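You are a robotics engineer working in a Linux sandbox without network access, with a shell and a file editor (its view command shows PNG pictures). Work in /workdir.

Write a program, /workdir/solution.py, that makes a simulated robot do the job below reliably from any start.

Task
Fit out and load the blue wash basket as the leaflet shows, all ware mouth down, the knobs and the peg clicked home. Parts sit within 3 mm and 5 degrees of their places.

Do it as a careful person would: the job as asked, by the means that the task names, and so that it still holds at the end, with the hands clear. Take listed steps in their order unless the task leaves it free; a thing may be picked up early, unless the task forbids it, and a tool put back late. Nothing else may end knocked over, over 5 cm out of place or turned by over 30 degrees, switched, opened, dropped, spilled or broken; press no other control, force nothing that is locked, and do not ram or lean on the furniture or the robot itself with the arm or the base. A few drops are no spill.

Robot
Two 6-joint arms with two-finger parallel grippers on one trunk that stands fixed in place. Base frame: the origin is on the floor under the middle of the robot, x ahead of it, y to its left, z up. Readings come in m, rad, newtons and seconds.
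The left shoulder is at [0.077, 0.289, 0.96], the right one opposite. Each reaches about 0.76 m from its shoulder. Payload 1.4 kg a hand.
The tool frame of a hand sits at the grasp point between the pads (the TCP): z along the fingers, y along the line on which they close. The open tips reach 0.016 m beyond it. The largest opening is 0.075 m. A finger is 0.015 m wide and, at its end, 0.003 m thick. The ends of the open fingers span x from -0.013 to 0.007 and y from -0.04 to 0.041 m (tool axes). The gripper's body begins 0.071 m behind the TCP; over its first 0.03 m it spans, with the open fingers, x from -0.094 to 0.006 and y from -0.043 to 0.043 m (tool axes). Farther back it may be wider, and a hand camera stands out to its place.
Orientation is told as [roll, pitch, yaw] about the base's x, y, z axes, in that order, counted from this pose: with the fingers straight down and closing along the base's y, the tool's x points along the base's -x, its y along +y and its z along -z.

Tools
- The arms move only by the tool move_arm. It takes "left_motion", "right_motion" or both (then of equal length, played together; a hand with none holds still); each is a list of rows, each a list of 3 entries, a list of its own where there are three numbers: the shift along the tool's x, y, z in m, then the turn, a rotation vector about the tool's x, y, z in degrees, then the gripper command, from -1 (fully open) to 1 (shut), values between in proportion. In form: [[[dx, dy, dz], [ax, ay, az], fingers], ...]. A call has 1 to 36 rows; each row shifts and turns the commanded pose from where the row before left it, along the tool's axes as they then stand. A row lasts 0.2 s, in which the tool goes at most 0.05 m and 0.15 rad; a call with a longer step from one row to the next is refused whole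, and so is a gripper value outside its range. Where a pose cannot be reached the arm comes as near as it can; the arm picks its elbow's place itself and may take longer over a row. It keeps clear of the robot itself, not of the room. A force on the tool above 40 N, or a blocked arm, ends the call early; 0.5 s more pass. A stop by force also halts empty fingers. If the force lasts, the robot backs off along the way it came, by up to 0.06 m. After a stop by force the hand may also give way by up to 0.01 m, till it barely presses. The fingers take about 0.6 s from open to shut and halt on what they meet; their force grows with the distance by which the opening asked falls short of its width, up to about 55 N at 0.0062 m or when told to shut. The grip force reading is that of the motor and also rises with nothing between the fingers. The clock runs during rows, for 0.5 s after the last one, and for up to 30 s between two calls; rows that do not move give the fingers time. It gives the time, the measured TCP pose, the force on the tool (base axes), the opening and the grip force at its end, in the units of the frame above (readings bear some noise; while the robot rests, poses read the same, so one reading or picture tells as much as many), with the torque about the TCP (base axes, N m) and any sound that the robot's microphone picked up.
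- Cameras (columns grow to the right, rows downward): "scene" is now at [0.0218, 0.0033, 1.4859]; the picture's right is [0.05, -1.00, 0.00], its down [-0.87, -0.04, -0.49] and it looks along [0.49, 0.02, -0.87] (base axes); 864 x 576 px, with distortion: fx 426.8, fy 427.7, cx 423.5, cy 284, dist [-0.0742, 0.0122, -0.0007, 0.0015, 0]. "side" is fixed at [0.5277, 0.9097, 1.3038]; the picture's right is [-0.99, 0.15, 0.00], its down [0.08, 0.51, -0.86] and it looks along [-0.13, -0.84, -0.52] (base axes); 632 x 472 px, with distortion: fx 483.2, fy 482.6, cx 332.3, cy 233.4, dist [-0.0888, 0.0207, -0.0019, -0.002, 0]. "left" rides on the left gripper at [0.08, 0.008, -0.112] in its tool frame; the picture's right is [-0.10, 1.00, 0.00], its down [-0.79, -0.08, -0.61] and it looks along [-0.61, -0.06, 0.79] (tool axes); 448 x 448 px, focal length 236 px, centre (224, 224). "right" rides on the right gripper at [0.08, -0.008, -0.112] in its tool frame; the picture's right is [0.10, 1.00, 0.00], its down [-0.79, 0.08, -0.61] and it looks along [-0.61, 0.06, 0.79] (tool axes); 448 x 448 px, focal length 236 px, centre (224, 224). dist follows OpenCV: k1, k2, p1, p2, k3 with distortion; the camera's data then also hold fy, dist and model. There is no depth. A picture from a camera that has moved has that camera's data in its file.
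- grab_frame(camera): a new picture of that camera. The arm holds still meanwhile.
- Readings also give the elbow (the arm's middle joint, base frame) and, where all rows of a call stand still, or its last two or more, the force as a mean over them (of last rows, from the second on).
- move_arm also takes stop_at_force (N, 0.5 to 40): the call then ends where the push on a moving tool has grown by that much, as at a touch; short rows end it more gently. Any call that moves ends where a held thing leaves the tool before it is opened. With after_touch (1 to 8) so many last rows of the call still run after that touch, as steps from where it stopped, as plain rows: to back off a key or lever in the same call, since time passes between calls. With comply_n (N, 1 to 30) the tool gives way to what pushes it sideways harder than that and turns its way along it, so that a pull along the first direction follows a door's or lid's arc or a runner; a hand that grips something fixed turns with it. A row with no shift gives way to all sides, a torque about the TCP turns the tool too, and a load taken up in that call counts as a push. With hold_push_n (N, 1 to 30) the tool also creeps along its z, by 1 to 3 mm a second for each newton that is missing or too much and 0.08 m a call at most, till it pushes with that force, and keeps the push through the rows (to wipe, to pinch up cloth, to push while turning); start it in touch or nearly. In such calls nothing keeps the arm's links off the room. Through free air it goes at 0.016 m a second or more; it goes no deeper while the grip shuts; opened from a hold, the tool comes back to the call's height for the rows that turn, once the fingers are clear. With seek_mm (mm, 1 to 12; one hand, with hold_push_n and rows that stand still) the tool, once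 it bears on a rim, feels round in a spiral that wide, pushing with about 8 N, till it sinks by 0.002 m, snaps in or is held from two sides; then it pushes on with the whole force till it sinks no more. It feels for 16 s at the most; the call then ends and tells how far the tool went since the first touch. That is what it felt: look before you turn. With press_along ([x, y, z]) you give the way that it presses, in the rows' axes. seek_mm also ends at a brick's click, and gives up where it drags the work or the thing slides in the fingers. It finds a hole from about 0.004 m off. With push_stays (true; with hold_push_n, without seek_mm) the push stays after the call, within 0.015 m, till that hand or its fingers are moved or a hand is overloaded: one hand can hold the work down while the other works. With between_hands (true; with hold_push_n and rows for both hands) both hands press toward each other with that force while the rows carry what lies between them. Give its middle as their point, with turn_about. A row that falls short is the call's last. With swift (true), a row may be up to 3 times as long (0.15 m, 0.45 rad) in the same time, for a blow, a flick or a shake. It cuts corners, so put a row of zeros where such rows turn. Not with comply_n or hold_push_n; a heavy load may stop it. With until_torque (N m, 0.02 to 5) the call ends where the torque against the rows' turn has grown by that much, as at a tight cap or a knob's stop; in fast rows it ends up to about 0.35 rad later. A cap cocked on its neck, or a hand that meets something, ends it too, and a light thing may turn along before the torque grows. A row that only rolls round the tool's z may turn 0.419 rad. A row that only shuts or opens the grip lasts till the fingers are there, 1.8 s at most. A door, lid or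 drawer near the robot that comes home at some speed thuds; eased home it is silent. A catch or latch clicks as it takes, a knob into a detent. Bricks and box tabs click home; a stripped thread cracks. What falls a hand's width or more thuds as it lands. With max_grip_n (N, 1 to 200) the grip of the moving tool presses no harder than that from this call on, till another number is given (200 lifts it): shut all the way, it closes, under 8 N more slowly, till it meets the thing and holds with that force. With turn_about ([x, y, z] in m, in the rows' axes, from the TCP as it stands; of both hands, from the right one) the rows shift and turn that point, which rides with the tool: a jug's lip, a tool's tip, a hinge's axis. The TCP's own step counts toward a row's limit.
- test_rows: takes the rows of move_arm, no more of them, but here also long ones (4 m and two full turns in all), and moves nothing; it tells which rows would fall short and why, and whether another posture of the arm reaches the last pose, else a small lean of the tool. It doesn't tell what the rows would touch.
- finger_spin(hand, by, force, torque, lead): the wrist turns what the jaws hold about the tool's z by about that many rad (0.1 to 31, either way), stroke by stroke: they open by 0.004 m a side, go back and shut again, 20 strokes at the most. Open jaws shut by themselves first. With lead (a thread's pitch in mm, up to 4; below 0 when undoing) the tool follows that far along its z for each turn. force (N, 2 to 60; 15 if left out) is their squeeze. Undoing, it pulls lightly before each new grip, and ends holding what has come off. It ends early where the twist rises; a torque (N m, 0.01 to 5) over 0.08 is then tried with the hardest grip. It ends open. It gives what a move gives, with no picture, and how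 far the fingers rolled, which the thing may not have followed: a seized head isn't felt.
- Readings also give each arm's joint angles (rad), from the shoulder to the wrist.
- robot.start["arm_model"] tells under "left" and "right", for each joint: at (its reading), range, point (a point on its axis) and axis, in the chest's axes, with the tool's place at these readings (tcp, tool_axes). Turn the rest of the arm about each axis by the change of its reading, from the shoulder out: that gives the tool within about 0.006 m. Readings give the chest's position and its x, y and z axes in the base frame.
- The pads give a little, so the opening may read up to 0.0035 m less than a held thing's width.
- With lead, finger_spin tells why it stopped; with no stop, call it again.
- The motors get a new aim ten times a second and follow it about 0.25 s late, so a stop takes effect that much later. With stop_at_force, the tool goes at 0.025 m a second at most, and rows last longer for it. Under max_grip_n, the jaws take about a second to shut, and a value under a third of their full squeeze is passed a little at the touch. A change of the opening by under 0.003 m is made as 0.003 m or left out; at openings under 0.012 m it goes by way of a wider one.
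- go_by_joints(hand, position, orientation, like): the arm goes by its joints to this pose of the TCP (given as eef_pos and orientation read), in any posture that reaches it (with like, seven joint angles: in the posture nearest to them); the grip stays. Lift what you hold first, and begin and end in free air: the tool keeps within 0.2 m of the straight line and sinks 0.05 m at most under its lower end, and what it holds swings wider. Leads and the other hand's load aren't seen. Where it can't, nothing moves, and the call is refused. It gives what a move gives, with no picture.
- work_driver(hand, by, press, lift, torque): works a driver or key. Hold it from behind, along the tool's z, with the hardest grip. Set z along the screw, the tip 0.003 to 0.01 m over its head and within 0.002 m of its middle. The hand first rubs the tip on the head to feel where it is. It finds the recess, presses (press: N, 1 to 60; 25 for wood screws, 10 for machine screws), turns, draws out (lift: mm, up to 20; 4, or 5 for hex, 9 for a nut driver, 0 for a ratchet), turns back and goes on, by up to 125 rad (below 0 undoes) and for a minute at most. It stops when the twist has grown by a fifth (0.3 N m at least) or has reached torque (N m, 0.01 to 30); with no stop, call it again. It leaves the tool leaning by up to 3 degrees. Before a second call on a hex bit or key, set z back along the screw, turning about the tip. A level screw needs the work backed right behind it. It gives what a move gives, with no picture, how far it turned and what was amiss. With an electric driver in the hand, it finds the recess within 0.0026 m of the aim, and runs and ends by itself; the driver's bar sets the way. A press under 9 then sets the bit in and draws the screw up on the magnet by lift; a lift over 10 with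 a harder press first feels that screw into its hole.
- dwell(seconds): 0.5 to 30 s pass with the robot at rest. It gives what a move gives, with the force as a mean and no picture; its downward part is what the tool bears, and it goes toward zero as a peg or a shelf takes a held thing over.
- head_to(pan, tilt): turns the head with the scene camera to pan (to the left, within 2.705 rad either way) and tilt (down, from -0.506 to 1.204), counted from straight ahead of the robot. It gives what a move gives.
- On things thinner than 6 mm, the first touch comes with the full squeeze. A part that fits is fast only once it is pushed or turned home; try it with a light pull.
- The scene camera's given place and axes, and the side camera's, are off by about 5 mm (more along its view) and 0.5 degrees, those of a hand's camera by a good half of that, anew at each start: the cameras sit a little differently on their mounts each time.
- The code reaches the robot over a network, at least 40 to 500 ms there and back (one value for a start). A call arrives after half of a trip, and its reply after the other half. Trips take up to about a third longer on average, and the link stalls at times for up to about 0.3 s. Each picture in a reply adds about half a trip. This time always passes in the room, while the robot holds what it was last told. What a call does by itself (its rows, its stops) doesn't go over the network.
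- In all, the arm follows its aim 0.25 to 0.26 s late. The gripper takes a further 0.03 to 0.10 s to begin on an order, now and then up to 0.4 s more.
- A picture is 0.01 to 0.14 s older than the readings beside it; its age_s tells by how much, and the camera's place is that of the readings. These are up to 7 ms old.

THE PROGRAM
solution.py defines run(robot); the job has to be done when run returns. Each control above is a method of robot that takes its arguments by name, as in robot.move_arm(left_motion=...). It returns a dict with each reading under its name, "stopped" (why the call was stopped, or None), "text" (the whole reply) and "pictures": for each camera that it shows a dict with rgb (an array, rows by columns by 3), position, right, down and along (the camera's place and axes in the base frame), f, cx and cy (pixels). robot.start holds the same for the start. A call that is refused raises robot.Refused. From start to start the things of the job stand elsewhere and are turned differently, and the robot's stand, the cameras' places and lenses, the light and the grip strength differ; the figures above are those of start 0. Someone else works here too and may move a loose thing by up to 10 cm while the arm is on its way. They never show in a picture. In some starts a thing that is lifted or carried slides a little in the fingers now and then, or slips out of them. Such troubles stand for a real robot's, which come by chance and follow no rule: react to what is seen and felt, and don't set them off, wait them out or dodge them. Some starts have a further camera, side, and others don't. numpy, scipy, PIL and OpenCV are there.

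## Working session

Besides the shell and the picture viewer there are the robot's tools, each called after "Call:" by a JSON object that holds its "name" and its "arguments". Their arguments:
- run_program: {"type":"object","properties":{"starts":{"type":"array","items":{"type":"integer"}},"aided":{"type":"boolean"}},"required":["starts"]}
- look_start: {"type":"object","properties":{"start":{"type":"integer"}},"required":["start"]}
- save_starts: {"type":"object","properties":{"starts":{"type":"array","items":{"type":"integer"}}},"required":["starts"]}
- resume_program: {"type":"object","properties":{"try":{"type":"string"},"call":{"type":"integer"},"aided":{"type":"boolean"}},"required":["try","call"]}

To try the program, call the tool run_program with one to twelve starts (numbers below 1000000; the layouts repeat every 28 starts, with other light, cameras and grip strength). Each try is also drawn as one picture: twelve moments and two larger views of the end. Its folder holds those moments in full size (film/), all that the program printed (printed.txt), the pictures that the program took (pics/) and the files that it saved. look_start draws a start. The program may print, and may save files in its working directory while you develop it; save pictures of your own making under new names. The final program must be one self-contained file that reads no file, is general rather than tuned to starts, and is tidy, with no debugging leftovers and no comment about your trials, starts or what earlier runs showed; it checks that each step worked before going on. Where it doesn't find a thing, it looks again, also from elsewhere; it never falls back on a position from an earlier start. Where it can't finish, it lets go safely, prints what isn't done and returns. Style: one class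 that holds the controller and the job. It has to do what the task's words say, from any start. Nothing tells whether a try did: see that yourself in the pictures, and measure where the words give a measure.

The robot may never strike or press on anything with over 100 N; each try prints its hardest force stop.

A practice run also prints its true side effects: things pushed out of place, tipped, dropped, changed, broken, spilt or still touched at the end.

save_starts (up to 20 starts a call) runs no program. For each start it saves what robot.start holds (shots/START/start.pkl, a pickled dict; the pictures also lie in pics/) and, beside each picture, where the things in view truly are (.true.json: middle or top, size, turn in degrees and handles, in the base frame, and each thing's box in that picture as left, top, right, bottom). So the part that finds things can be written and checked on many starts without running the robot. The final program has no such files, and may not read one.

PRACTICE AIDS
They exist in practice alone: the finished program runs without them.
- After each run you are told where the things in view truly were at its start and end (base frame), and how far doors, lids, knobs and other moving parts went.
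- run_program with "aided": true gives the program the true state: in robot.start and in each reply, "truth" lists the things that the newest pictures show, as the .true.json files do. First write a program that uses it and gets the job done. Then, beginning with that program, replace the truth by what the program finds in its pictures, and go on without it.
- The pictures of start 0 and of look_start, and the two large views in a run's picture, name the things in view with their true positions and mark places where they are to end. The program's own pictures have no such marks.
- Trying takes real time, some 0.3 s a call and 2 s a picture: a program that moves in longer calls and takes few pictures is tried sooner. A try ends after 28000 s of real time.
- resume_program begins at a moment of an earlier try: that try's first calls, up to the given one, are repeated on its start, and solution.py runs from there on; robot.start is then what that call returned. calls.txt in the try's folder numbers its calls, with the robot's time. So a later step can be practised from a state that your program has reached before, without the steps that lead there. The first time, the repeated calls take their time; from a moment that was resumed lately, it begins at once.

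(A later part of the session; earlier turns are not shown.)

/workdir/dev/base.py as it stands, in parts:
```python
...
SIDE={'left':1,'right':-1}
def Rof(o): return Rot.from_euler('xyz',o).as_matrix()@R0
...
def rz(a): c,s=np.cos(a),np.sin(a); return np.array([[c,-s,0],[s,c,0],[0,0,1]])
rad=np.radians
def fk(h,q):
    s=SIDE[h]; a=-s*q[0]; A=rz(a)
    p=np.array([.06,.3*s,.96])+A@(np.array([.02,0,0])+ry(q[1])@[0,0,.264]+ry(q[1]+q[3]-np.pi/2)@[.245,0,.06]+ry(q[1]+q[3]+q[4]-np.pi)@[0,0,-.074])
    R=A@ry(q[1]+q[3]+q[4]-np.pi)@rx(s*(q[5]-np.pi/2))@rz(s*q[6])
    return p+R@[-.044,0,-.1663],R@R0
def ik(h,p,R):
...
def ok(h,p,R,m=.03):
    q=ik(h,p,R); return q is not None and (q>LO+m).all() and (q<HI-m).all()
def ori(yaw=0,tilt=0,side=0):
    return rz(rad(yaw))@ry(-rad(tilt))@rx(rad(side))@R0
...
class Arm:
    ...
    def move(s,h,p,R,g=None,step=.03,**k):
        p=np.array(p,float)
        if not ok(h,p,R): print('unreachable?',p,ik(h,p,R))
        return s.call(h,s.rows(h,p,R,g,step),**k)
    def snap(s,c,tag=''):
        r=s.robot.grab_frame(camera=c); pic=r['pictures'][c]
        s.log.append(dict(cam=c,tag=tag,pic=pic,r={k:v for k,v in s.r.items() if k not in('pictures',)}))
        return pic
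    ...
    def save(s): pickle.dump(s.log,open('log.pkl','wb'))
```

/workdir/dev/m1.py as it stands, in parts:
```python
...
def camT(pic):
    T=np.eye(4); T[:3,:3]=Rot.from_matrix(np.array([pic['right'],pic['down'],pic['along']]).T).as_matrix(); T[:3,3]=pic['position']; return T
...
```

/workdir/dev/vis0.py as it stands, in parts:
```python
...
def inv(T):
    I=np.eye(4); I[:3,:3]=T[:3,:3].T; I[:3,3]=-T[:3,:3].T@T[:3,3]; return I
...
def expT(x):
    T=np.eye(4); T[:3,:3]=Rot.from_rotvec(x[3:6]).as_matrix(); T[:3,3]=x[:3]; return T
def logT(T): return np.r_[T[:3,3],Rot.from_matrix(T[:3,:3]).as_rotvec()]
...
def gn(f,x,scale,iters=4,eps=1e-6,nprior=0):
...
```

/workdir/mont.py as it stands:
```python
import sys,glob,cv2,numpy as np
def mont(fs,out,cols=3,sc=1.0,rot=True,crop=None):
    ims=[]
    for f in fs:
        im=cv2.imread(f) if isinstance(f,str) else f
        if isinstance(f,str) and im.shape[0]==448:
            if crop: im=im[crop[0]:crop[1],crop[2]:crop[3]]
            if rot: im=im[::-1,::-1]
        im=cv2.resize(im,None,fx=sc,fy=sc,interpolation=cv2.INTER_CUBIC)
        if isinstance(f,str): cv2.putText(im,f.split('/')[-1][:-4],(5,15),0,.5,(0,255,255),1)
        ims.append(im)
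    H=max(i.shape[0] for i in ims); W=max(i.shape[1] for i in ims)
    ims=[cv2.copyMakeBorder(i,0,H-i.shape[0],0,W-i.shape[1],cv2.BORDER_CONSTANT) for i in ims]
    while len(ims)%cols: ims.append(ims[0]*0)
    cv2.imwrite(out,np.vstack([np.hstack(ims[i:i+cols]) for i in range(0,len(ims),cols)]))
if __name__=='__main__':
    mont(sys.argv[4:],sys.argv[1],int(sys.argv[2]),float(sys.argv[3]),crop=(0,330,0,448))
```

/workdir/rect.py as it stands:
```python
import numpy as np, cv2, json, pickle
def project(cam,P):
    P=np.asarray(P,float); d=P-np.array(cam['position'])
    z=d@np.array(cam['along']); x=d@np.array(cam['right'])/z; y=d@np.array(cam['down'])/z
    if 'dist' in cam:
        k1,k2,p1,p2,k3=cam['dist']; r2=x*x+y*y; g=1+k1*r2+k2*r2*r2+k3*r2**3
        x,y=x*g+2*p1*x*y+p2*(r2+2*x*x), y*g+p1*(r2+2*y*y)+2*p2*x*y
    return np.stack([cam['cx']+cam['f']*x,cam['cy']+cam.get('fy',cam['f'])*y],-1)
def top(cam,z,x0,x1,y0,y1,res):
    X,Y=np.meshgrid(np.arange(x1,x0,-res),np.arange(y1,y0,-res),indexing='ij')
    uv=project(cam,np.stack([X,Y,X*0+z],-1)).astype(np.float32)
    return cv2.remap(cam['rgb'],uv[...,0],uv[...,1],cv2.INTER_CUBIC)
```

View /workdir/v/a.png

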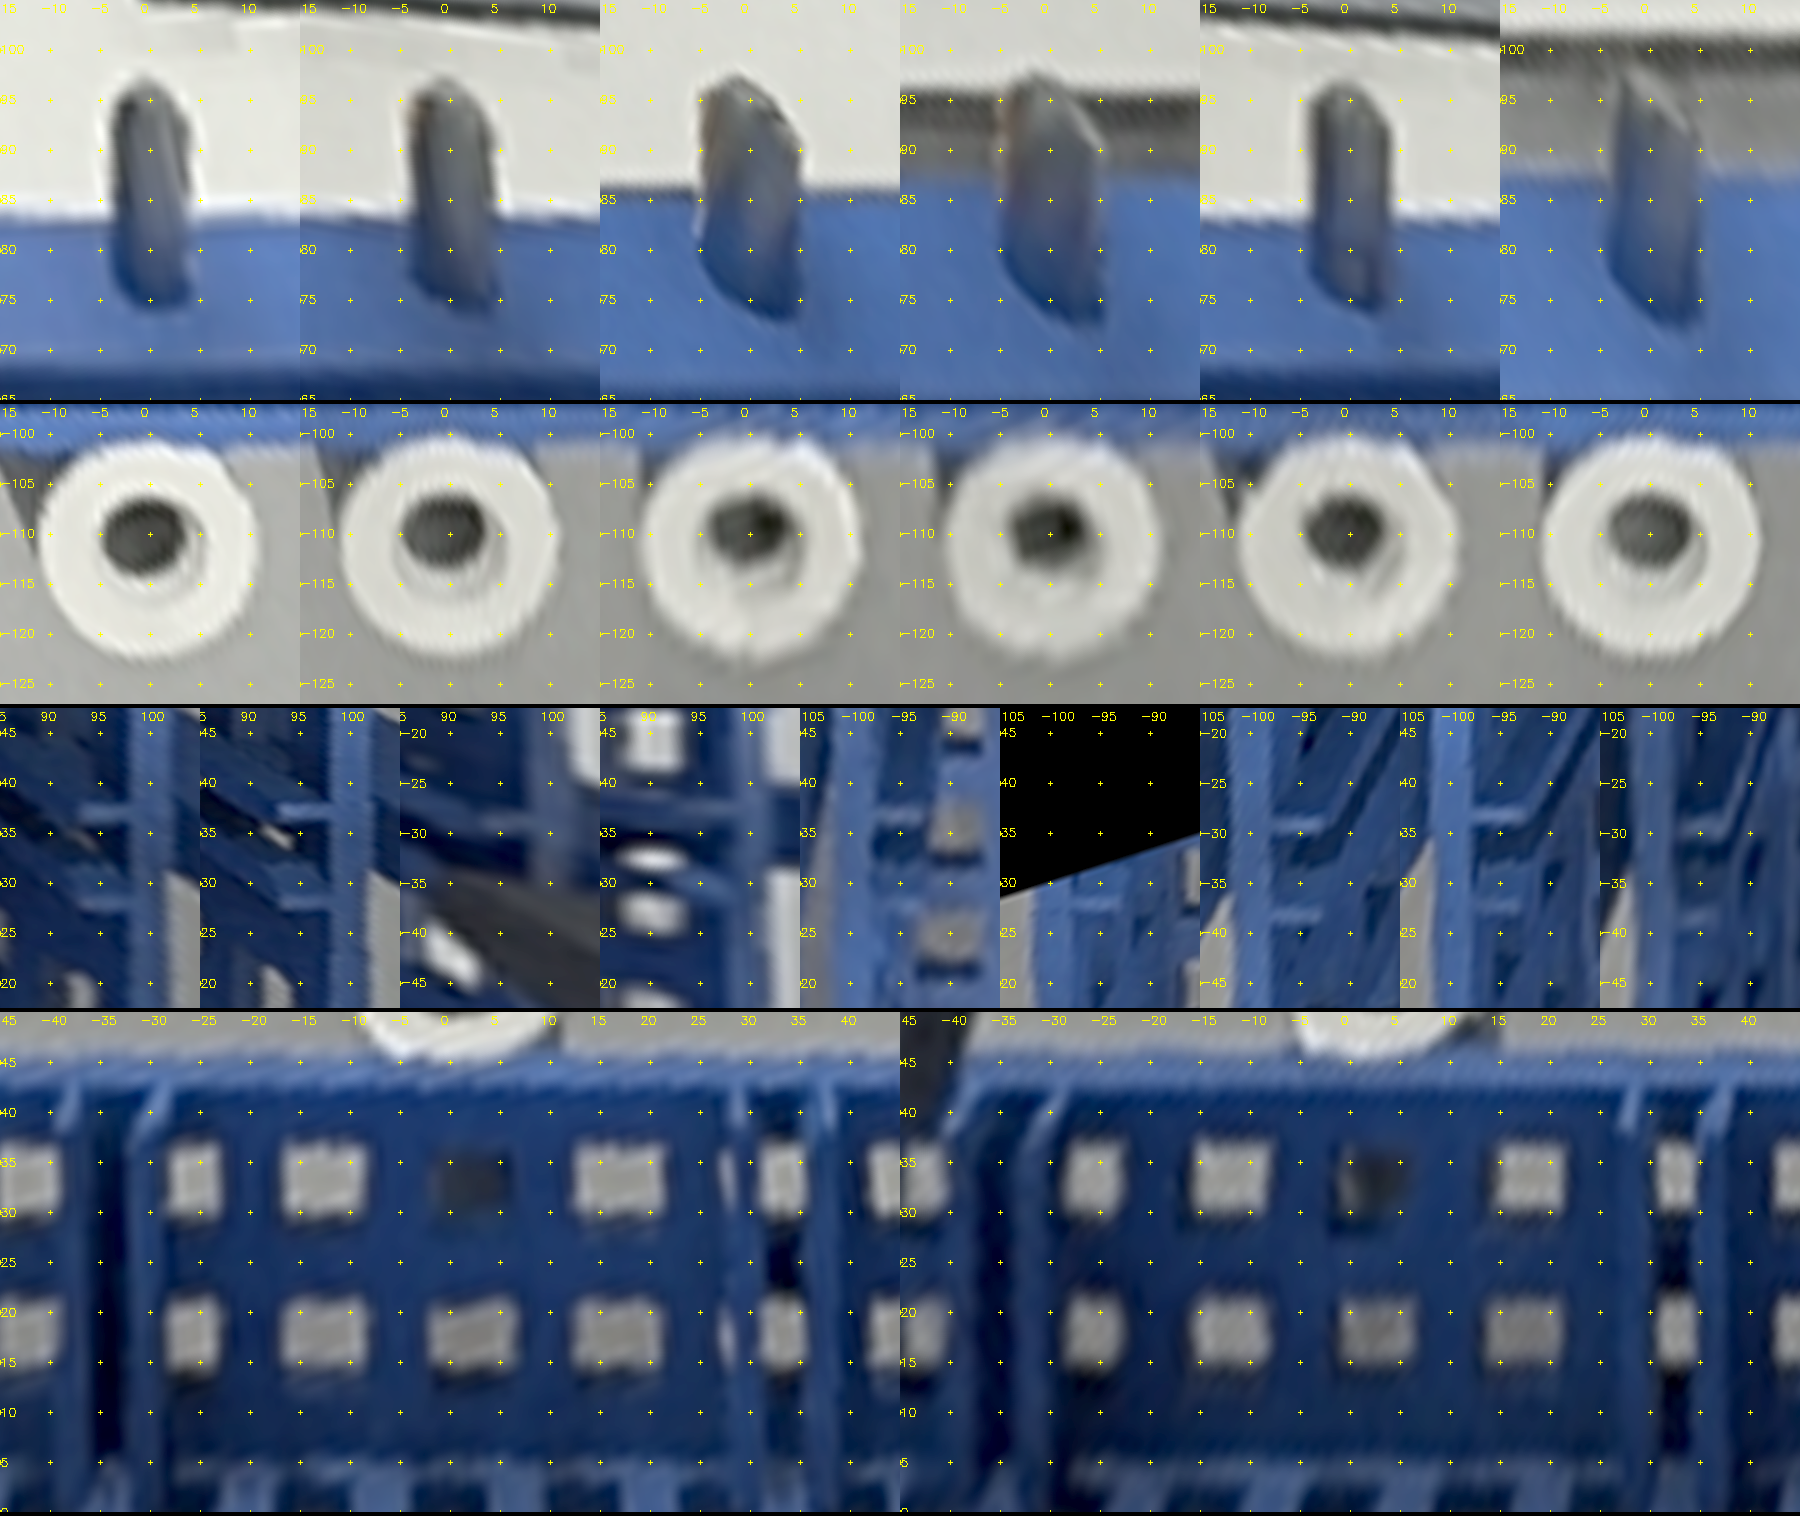

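```bash
cd /workdir; cat > dev/t3.py <<'E'
def tool(z,x):
    z=np.array(z,float); z/=np.linalg.norm(z); x=np.array(x,float); x-=z*(x@z); x/=np.linalg.norm(x); return np.c_[x,np.cross(z,x),z]
v=np.array([.25,0,-.3]); v/=np.linalg.norm(v); w=np.cross(v,[0,1,0])
P=np.array([.27,-.09,1.2])
PO=[(P,tool([0,-1,0],-v)),(P,tool([0,-1,0],w))]
def run(robot):
    a=Arm(robot); h='left'; home=a.cmd[h]
    robot.head_to(pan=0,tilt=.87)
    a.move(h,[.3,.2,1.1],ori(-30,30))
    for p,R in PO:
        a.move(h,p,R,-1); a.snap('scene')
        a.move(h,p,R,1); a.snap('scene'); a.snap(h)
    a.move(h,[.3,.2,1.1],ori(-30,30))
    for g in (-1,-.5,0,.5,.8,1):
        a.move(h,[.36,.15,.84],ori(0,0),g); a.snap(h); print(g,a.r[h+'_grip_width'],a.r[h+'_finger_force'])
    robot.head_to(pan=0,tilt=1.0)
    # basket by its near wall
    a.move(h,[.408,-.012,.86],ori(-90,10),.3); a.snap(h)
    a.move(h,[.408,-.012,.775],ori(-90,10),.3,step=.015); a.snap(h)
    a.move(h,[.408,-.012,.775],ori(-90,10),1); print(a.r['text']); a.snap(h)
    a.move(h,[.35,.05,.775],ori(-130,10),1,step=.005); print(a.r['text']); a.snap(h)
    a.move(h,[.35,.05,.775],ori(-130,10),.3)
    a.move(h,[.35,.05,.9],ori(-130,10),.3); a.move(h,*home); a.snap('scene')
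    a.save()
E
cat dev/base.py dev/t3.py > solution.py; python3 -c "
from solution import *
for p,R in PO: print(ik('left',p,R),ok('left',p,R))
print(ik('left',[.408,-.012,.775],ori(-90,10)),ik('left',[.35,.05,.775],ori(-130,10)))
"
```

```text
[ 0.7541 -0.0487  0.      2.0896 -0.4701  0.7541  2.4469] False
[ 0.9036 -0.2187  0.      2.2126 -0.4231  0.9036 -2.2655] False
[ 0.7535  0.9473  0.      1.2467  0.8276  1.4438 -0.8097] [ 0.7492  0.6498  0.      1.7969  0.6858  1.3965 -1.519 ]
```

```bash
cd /workdir; sed -i 's/PO=\[.*/PO=[(P,tool([0,-1,0],v)),(P,tool([0,-1,0],-w))]/' dev/t3.py; cat dev/base.py dev/t3.py > solution.py; python3 -c "
from solution import *
for p,R in PO: print(ik('left',p,R),ok('left',p,R))
"
```

```text
[ 0.8883 -0.2194  0.      1.9663 -0.1762  0.8883 -0.6947] True
[ 0.7424 -0.0581  0.      1.8507 -0.2219  0.7424  0.8761] True
```

Call:
{"name": "run_program", "arguments": {"starts": [1]}}

```text
start 1: the program ran to its end; ended at 43 s after 38 calls; force stops 0; side effects: none; picture: runs/007_start1/film.png
truly, at the start (base frame, m): wash basket middle [0.516, -0.012, 0.789], turned 89.0 degrees; lower divider middle [0.366, 0.321, 0.767], turned -92.0 degrees; upper divider middle [0.434, 0.319, 0.767], turned -92.0 degrees; lower divider middle [0.4, 0.32, 0.767], turned -92.0 degrees; upper divider middle [0.468, 0.318, 0.767], turned -92.0 degrees; sauce pot middle [0.535, -0.311, 0.779], turned -92.0 degrees; sauce pot middle [0.454, -0.225, 0.779], turned -92.0 degrees; sauce pot middle [0.615, -0.396, 0.779], turned -92.0 degrees; tasting cup middle [0.449, -0.391, 0.781], turned -92.0 degrees; tasting cup middle [0.62, -0.23, 0.781], turned -92.0 degrees; tasting cup middle [0.452, -0.308, 0.781], turned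 -92.0 degrees; milk pot middle [0.532, -0.394, 0.779], turned -92.0 degrees; milk pot middle [0.537, -0.228, 0.779], turned -92.0 degrees; milk pot middle [0.618, -0.313, 0.779], turned -92.0 degrees; hold-down grid middle [0.607, 0.364, 0.761], turned 82.0 degrees; lock knob middle [0.311, -0.197, 0.75], turned -31.0 degrees
truly, at the end (base frame, m): wash basket middle [0.435, -0.031, 0.789], turned 53.0 degrees; lower divider middle [0.366, 0.321, 0.767], turned -92.0 degrees; upper divider middle [0.434, 0.319, 0.767], turned -92.0 degrees; lower divider middle [0.4, 0.32, 0.767], turned -92.0 degrees; upper divider middle [0.468, 0.318, 0.767], turned -92.0 degrees; sauce pot middle [0.535, -0.311, 0.779], turned -92.0 degrees; sauce pot middle [0.454, -0.225, 0.779], turned -92.0 degrees; sauce pot middle [0.615, -0.396, 0.779], turned -92.0 degrees; tasting cup middle [0.449, -0.391, 0.781], turned -92.0 degrees; tasting cup middle [0.62, -0.23, 0.781], turned -92.0 degrees; tasting cup middle [0.452, -0.308, 0.781], turned -92.0 degrees; milk pot middle [0.532, -0.394, 0.779], turned -92.0 degrees; milk pot middle [0.537, -0.228, 0.779], turned -92.0 degrees; milk pot middle [0.618, -0.313, 0.779], turned -92.0 degrees; hold-down grid middle [0.607, 0.364, 0.761], turned 82.0 degrees; lock knob middle [0.311, -0.197, 0.75], turned -31.0 degrees
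-1 0.0749 0.2
-0.5 0.0561 0.2
0 0.038 0.1
0.5 0.0191 0.1
0.8 0.0079 0.0
1 0.0 43.6
clock: 31.7
left_eef_pos: [0.4141, -0.0158, 0.7823]
left_orientation: [0.024, -0.181, -1.592]
left_wrist_force: [0.2, -2.4, 1.1]
left_mean force: [-0.06, -1.09, 0.73]
left_ft_torque: [0.36, -0.34, -0.2]
left_grip_width: 0.004
left_finger_force: 57.6
left_joint angles: [0.756, 0.942, 0.0, 1.227, 0.833, 1.452, -0.827]
left_elbow: [0.2299, 0.14, 1.1152]
right_eef_pos: [0.2211, -0.5081, 0.9717]
right_orientation: [-0.014, 0.004, -0.007]
right_wrist_force: [0.4, -0.8, -0.6]
right_mean force: [0.1, -0.4, -0.06]
right_ft_torque: [0.0, -0.02, 0.01]
right_grip_width: 0.0749
right_finger_force: 0.1
right_joint angles: [-0.785, 0.07, 0.0, 1.785, 1.278, 1.585, -0.778]
right_elbow: [0.0872, -0.3271, 1.2231]
left joints allow a turn about the tool's z of: [1.222, -2.967]
chest position: [0.0, -0.0001, 0.9597]
chest axes: [[1.0, 0.0, 0.0], [0.0, 1.0, 0.0], [0.0, 0.0, 1.0]]
head pan, tilt: [0.002, 1.0]
clock: 35.8
left_eef_pos: [0.3557, 0.031, 0.781]
left_orientation: [0.059, -0.202, -2.286]
left_wrist_force: [-0.1, -2.8, 3.5]
left_ft_torque: [0.19, 0.12, 0.01]
left_grip_width: 0.0036
left_finger_force: 57.0
left_joint angles: [0.763, 0.646, 0.0, 1.777, 0.651, 1.372, -1.51]
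left_elbow: [0.189, 0.1759, 1.1711]
right_eef_pos: [0.2211, -0.508, 0.9717]
right_orientation: [-0.014, 0.004, -0.007]
right_wrist_force: [-0.6, 0.2, -0.5]
right_ft_torque: [-0.01, 0.0, -0.02]
right_grip_width: 0.0749
right_finger_force: 0.1
right_joint angles: [-0.785, 0.07, 0.0, 1.785, 1.278, 1.585, -0.778]
right_elbow: [0.0872, -0.3271, 1.2231]
left joints allow a turn about the tool's z of: [0.524, -3.665]
chest position: [0.0, -0.0002, 0.9597]
chest axes: [[1.0, 0.0, 0.0], [0.0, 1.0, 0.0001], [0.0, -0.0001, 1.0]]
head pan, tilt: [0.002, 1.0]
```

```bash
cd /workdir; cat > dev/m6.py <<'E'
from vis0 import *
from rect import project
L=pickle.load(open('runs/007_start1/log.pkl','rb'))
def ruled(e,o,ex,ey,a,b,res=.0004,st=.02):
    A,B=np.meshgrid(np.arange(a[0],a[1],res),np.arange(b[1],b[0],-res))
    P=np.array(o)+A[...,None]*np.array(ex)+B[...,None]*np.array(ey)
    P=np.array(e['r']['left_eef_pos'])+P@Rof(e['r']['left_orientation']).T
    uv=(project(e['pic'],P)-.5).astype(np.float32); im=cv2.remap(e['pic']['rgb'],uv[...,0],uv[...,1],cv2.INTER_CUBIC); im=(255*(im/255.)**.55).astype(np.uint8)
    for x in np.arange(np.ceil(a[0]/st)*st,a[1],st):
        u=int(round((x-a[0])/res)); cv2.putText(im,str(int(round(x*1000))),(u-10,12),0,.4,(255,255,0),1)
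        for y in np.arange(np.ceil(b[0]/st)*st,b[1],st):
            v=int(round((b[1]-y)/res)); cv2.drawMarker(im,(u,v),(255,255,0),0,5)
    for y in np.arange(np.ceil(b[0]/st)*st,b[1],st): cv2.putText(im,str(int(round(y*1000))),(0,int((b[1]-y)/res)+4),0,.4,(255,255,0),1)
    return im
S=[e for e in L if e['cam']=='scene']
for e in S[:4]: print((np.array(e['pic']['position'])-e['r']['left_eef_pos'])@Rof(e['r']['left_orientation']))
r1=[ruled(e,[-.02,0,0],[0,0,1],[0,1,0],(-.25,.05),(-.11,.11)) for e in S[:2]]
r2=[ruled(e,[0,0,0],[0,0,1],[1,0,0],(-.25,.05),(-.12,.14)) for e in S[2:4]]
cv2.imwrite('v/a.png',np.vstack([np.hstack(r1),np.hstack(r2)])[...,::-1])
E
python3 dev/m6.py
```

```text
[-0.3867  0.0036 -0.0947]
[-0.3837  0.0092 -0.092 ]
[-0.0123 -0.3788 -0.0907]
[-0.012 -0.38  -0.09 ]
```

View /workdir/v/a.png

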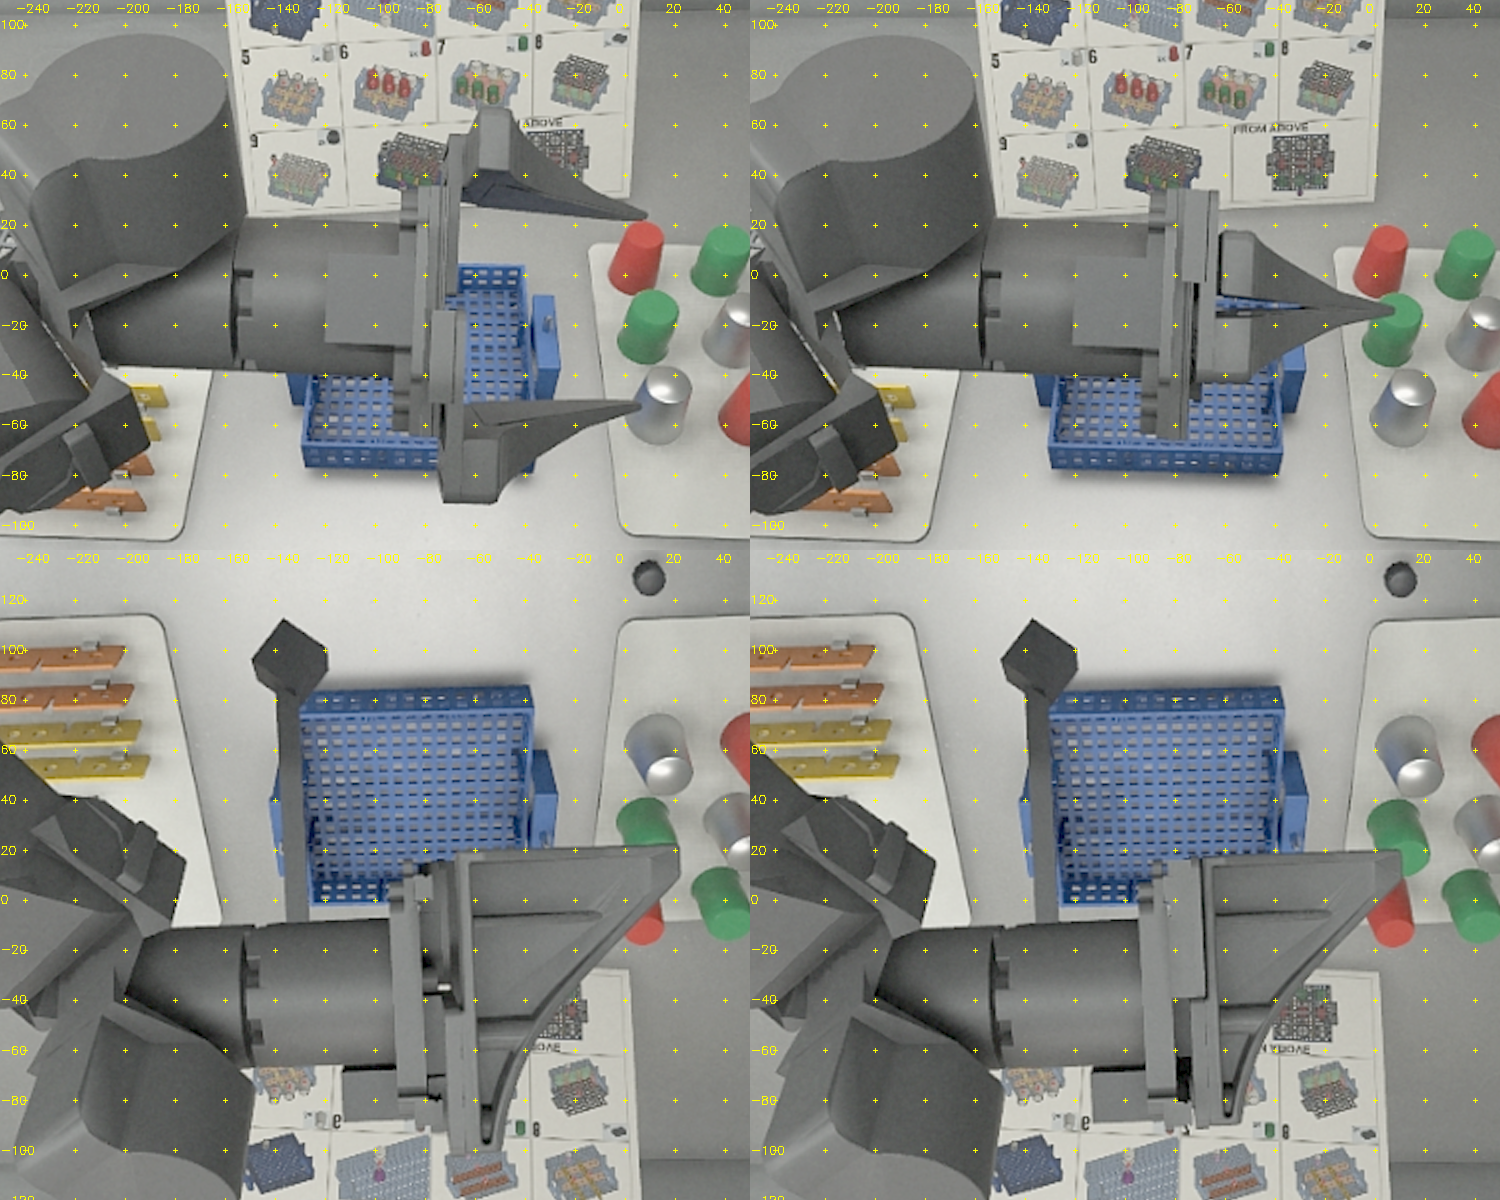

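```bash
cd /workdir; export OMP_NUM_THREADS=1; cat > dev/m7.py <<'E'
from m2 import *
g,Cs,ids=pickle.load(open('dev/Cs2.pkl','rb'))
def T_(p,R): T=np.eye(4); T[:3,:3]=R; T[:3,3]=p; return T
ids=ids[:-1]; h='right'
Q=[];M=[]
for i in ids:
    r=L[i]['r']; T=T_(r[h+'_eef_pos'],Rof(r[h+'_orientation'])); Q.append(ik(h,T[:3,3],T[:3,:3])); M.append(inv(T)@camT(L[i]['pic']))
    print(i,Q[-1]-r[h+'_joint angles'],logT(M[-1]))
X=M[0]
def f(x,pr=False):
    B=T_([.506+x[0],-.012+x[1],.7435+x[2]],rz(rad(89)+x[3])); r=[x[:4]/[.001,.001,.001,.005]*.3,x[4:10]/.05*.3,x[10:13]/.003*.3,x[13:16]/.005*.3]
    for i,q in zip(ids,Q):
        T=T_(*fk(h,q+np.insert(x[4:10],2,0))); Tm=B@inv(Cs[i])@inv(X@expT(x[10:16])); d=logT(inv(T)@Tm)
        r.append(np.r_[T[:3,:3]@d[:3]*1000,np.degrees(T[:3,:3]@d[3:])*3])
        if pr: print(i,r[-1][:3],r[-1][3:]/3)
    return np.concatenate(r)
x,_=gn(f,np.zeros(16),100,5); print(x[:4],np.degrees(x[4:10]),x[10:13],np.degrees(x[13:])); f(x,True)
E
python3 dev/m7.py; F=($(ls runs/007_start1/pics/0*left.png | tail -n +2)); python3 mont.py v/a.png 4 1 ${F[@]:0:12}
```

```text
1 [-0.0004  0.0008  0.     -0.0033  0.0014 -0.0005 -0.0004] [ 0.0799 -0.0069 -0.1119 -0.5386 -0.4875  1.4145]
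2 [ 0.001  -0.0012  0.      0.0044 -0.0024  0.0017  0.0005] [ 0.0805 -0.0072 -0.1105 -0.5334 -0.483   1.4172]
3 [-0.0011 -0.0039  0.      0.006  -0.0049 -0.0006  0.0009] [ 0.0802 -0.0075 -0.1113 -0.5318 -0.4841  1.4158]
4 [-0.0009 -0.0003  0.     -0.0008  0.0007 -0.0013 -0.001 ] [ 0.0806 -0.0069 -0.1111 -0.5337 -0.4844  1.4168]
5 [ 0.0014  0.0014  0.     -0.0005  0.0006 -0.0002  0.0009] [ 0.0801 -0.0075 -0.111  -0.5356 -0.4845  1.4155]
6 [ 0.0005  0.0023  0.     -0.0051  0.0031  0.001  -0.0016] [ 0.0797 -0.0072 -0.1112 -0.534  -0.4859  1.4164]
8 [-0.0012 -0.0012  0.     -0.0004 -0.001   0.0001 -0.0001] [ 0.0801 -0.0071 -0.1105 -0.5329 -0.485   1.4175]
9 [ 0.0006 -0.0007  0.      0.0013 -0.0017  0.0008 -0.    ] [ 0.0805 -0.0085 -0.1113 -0.5307 -0.4836  1.417 ]
10 [ 0.0009 -0.0005  0.     -0.0003  0.0007 -0.0004  0.0004] [ 0.0806 -0.0081 -0.1112 -0.5324 -0.4834  1.4174]
11 [ 0.0015  0.0001  0.      0.0004 -0.      0.001   0.002 ] [ 0.0804 -0.008  -0.1114 -0.5355 -0.4805  1.412 ]
12 [ 0.0014 -0.0009  0.      0.0044 -0.0016  0.0003 -0.0011] [ 0.0788 -0.007  -0.1124 -0.5395 -0.488   1.4168]
[ 0.0119  0.0067 -0.0022  0.0113] [ 1.3743 -0.0068  0.3138 -4.5783  1.5446 -0.5502] [-0.0052 -0.001  -0.0005] [ 0.2529 -0.0754  0.0825]
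1 [1.0616 0.5128 0.7692] [ 0.3431 -0.3233 -0.1601]
2 [-1.1217 -0.0857 -1.8495] [-0.06    0.2322  0.0977]
3 [ 0.807  -1.3951 -0.1105] [-0.1191  0.0761 -0.052 ]
4 [ 0.8121 -0.4698 -0.6569] [-0.0922  0.015  -0.1146]
5 [ 0.2656 -1.2031 -1.0436] [-0.1167 -0.0323 -0.1573]
6 [-1.3559 -1.2383 -1.0893] [-0.1529 -0.1129 -0.3257]
8 [-1.0151  0.9525 -0.7579] [-0.2603 -0.0195  0.1554]
9 [-0.7784  0.0521  0.1162] [-0.0694 -0.0363  0.1244]
10 [-1.0957  0.7246  1.0922] [ 0.1195 -0.0374  0.1303]
11 [ 1.1088 -0.3406  0.1941] [0.1193 0.0948 0.0468]
12 [0.2386 1.8914 3.5402] [ 0.3603 -0.4387  0.2233]
```

View /workdir/v/a.png

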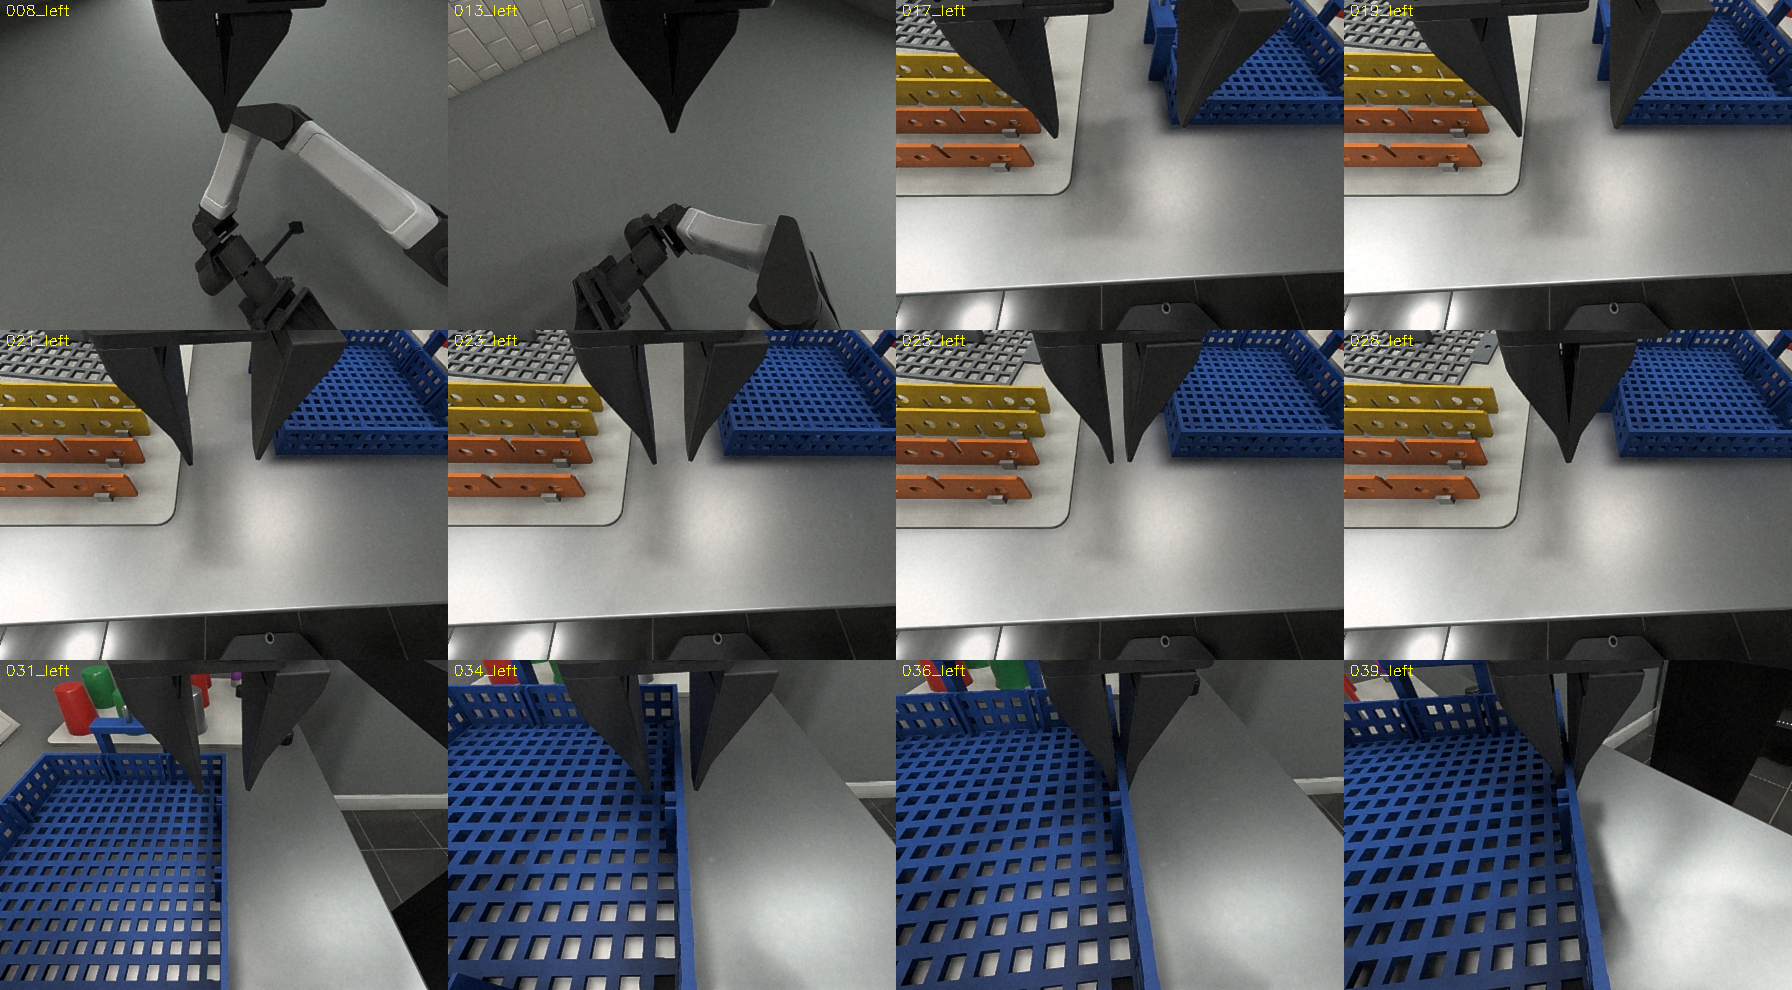

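```bash
cd /workdir; export OMP_NUM_THREADS=1; cat > dev/m8.py <<'E'
from vis0 import *
def T_(p,R): T=np.eye(4); T[:3,:3]=R; T[:3,3]=p; return T
S=[pickle.load(open(f'shots/{s}/start.pkl','rb')) for s in range(32)]
for h in SIDE:
    X=np.array([logT(inv(T_(d[h+'_eef_pos'],Rof(d[h+'_orientation'])))@camT(d['pictures'][h])) for d in S]); print(h,X.mean(0).round(5),X.std(0)); print(np.round(expT(X.mean(0)),4).tolist())
rows=[]
for h in SIDE:
    ims=[cv2.resize((255*(S[s]['pictures'][h]['rgb'][175:255,130:320]/255)**.6).astype(np.uint8),None,fx=3,fy=3,interpolation=cv2.INTER_CUBIC) for s in range(1,10)]
    rows+=[np.hstack(ims[i:i+3]) for i in (0,3,6)]
cv2.imwrite('v/a.png',np.vstack(rows)[...,::-1])
E
python3 dev/m8.py
```

```text
left [ 0.0799  0.0079 -0.1126 -0.4962 -0.5474  1.6016] [0.0004 0.0004 0.0003 0.0014 0.0013 0.0011]
[[-0.0975, -0.7871, -0.6091, 0.0799], [0.9952, -0.077, -0.0598, 0.0079], [0.0001, -0.612, 0.7909, -0.1126], [0.0, 0.0, 0.0, 1.0]]
right [ 0.0803 -0.0078 -0.1112 -0.5334 -0.4837  1.4153] [0.0006 0.0006 0.0002 0.001  0.0011 0.001 ]
[[0.0976, -0.7871, -0.6091, 0.0802], [0.9952, 0.0773, 0.0597, -0.0078], [0.0001, -0.612, 0.7908, -0.1112], [0.0, 0.0, 0.0, 1.0]]
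```

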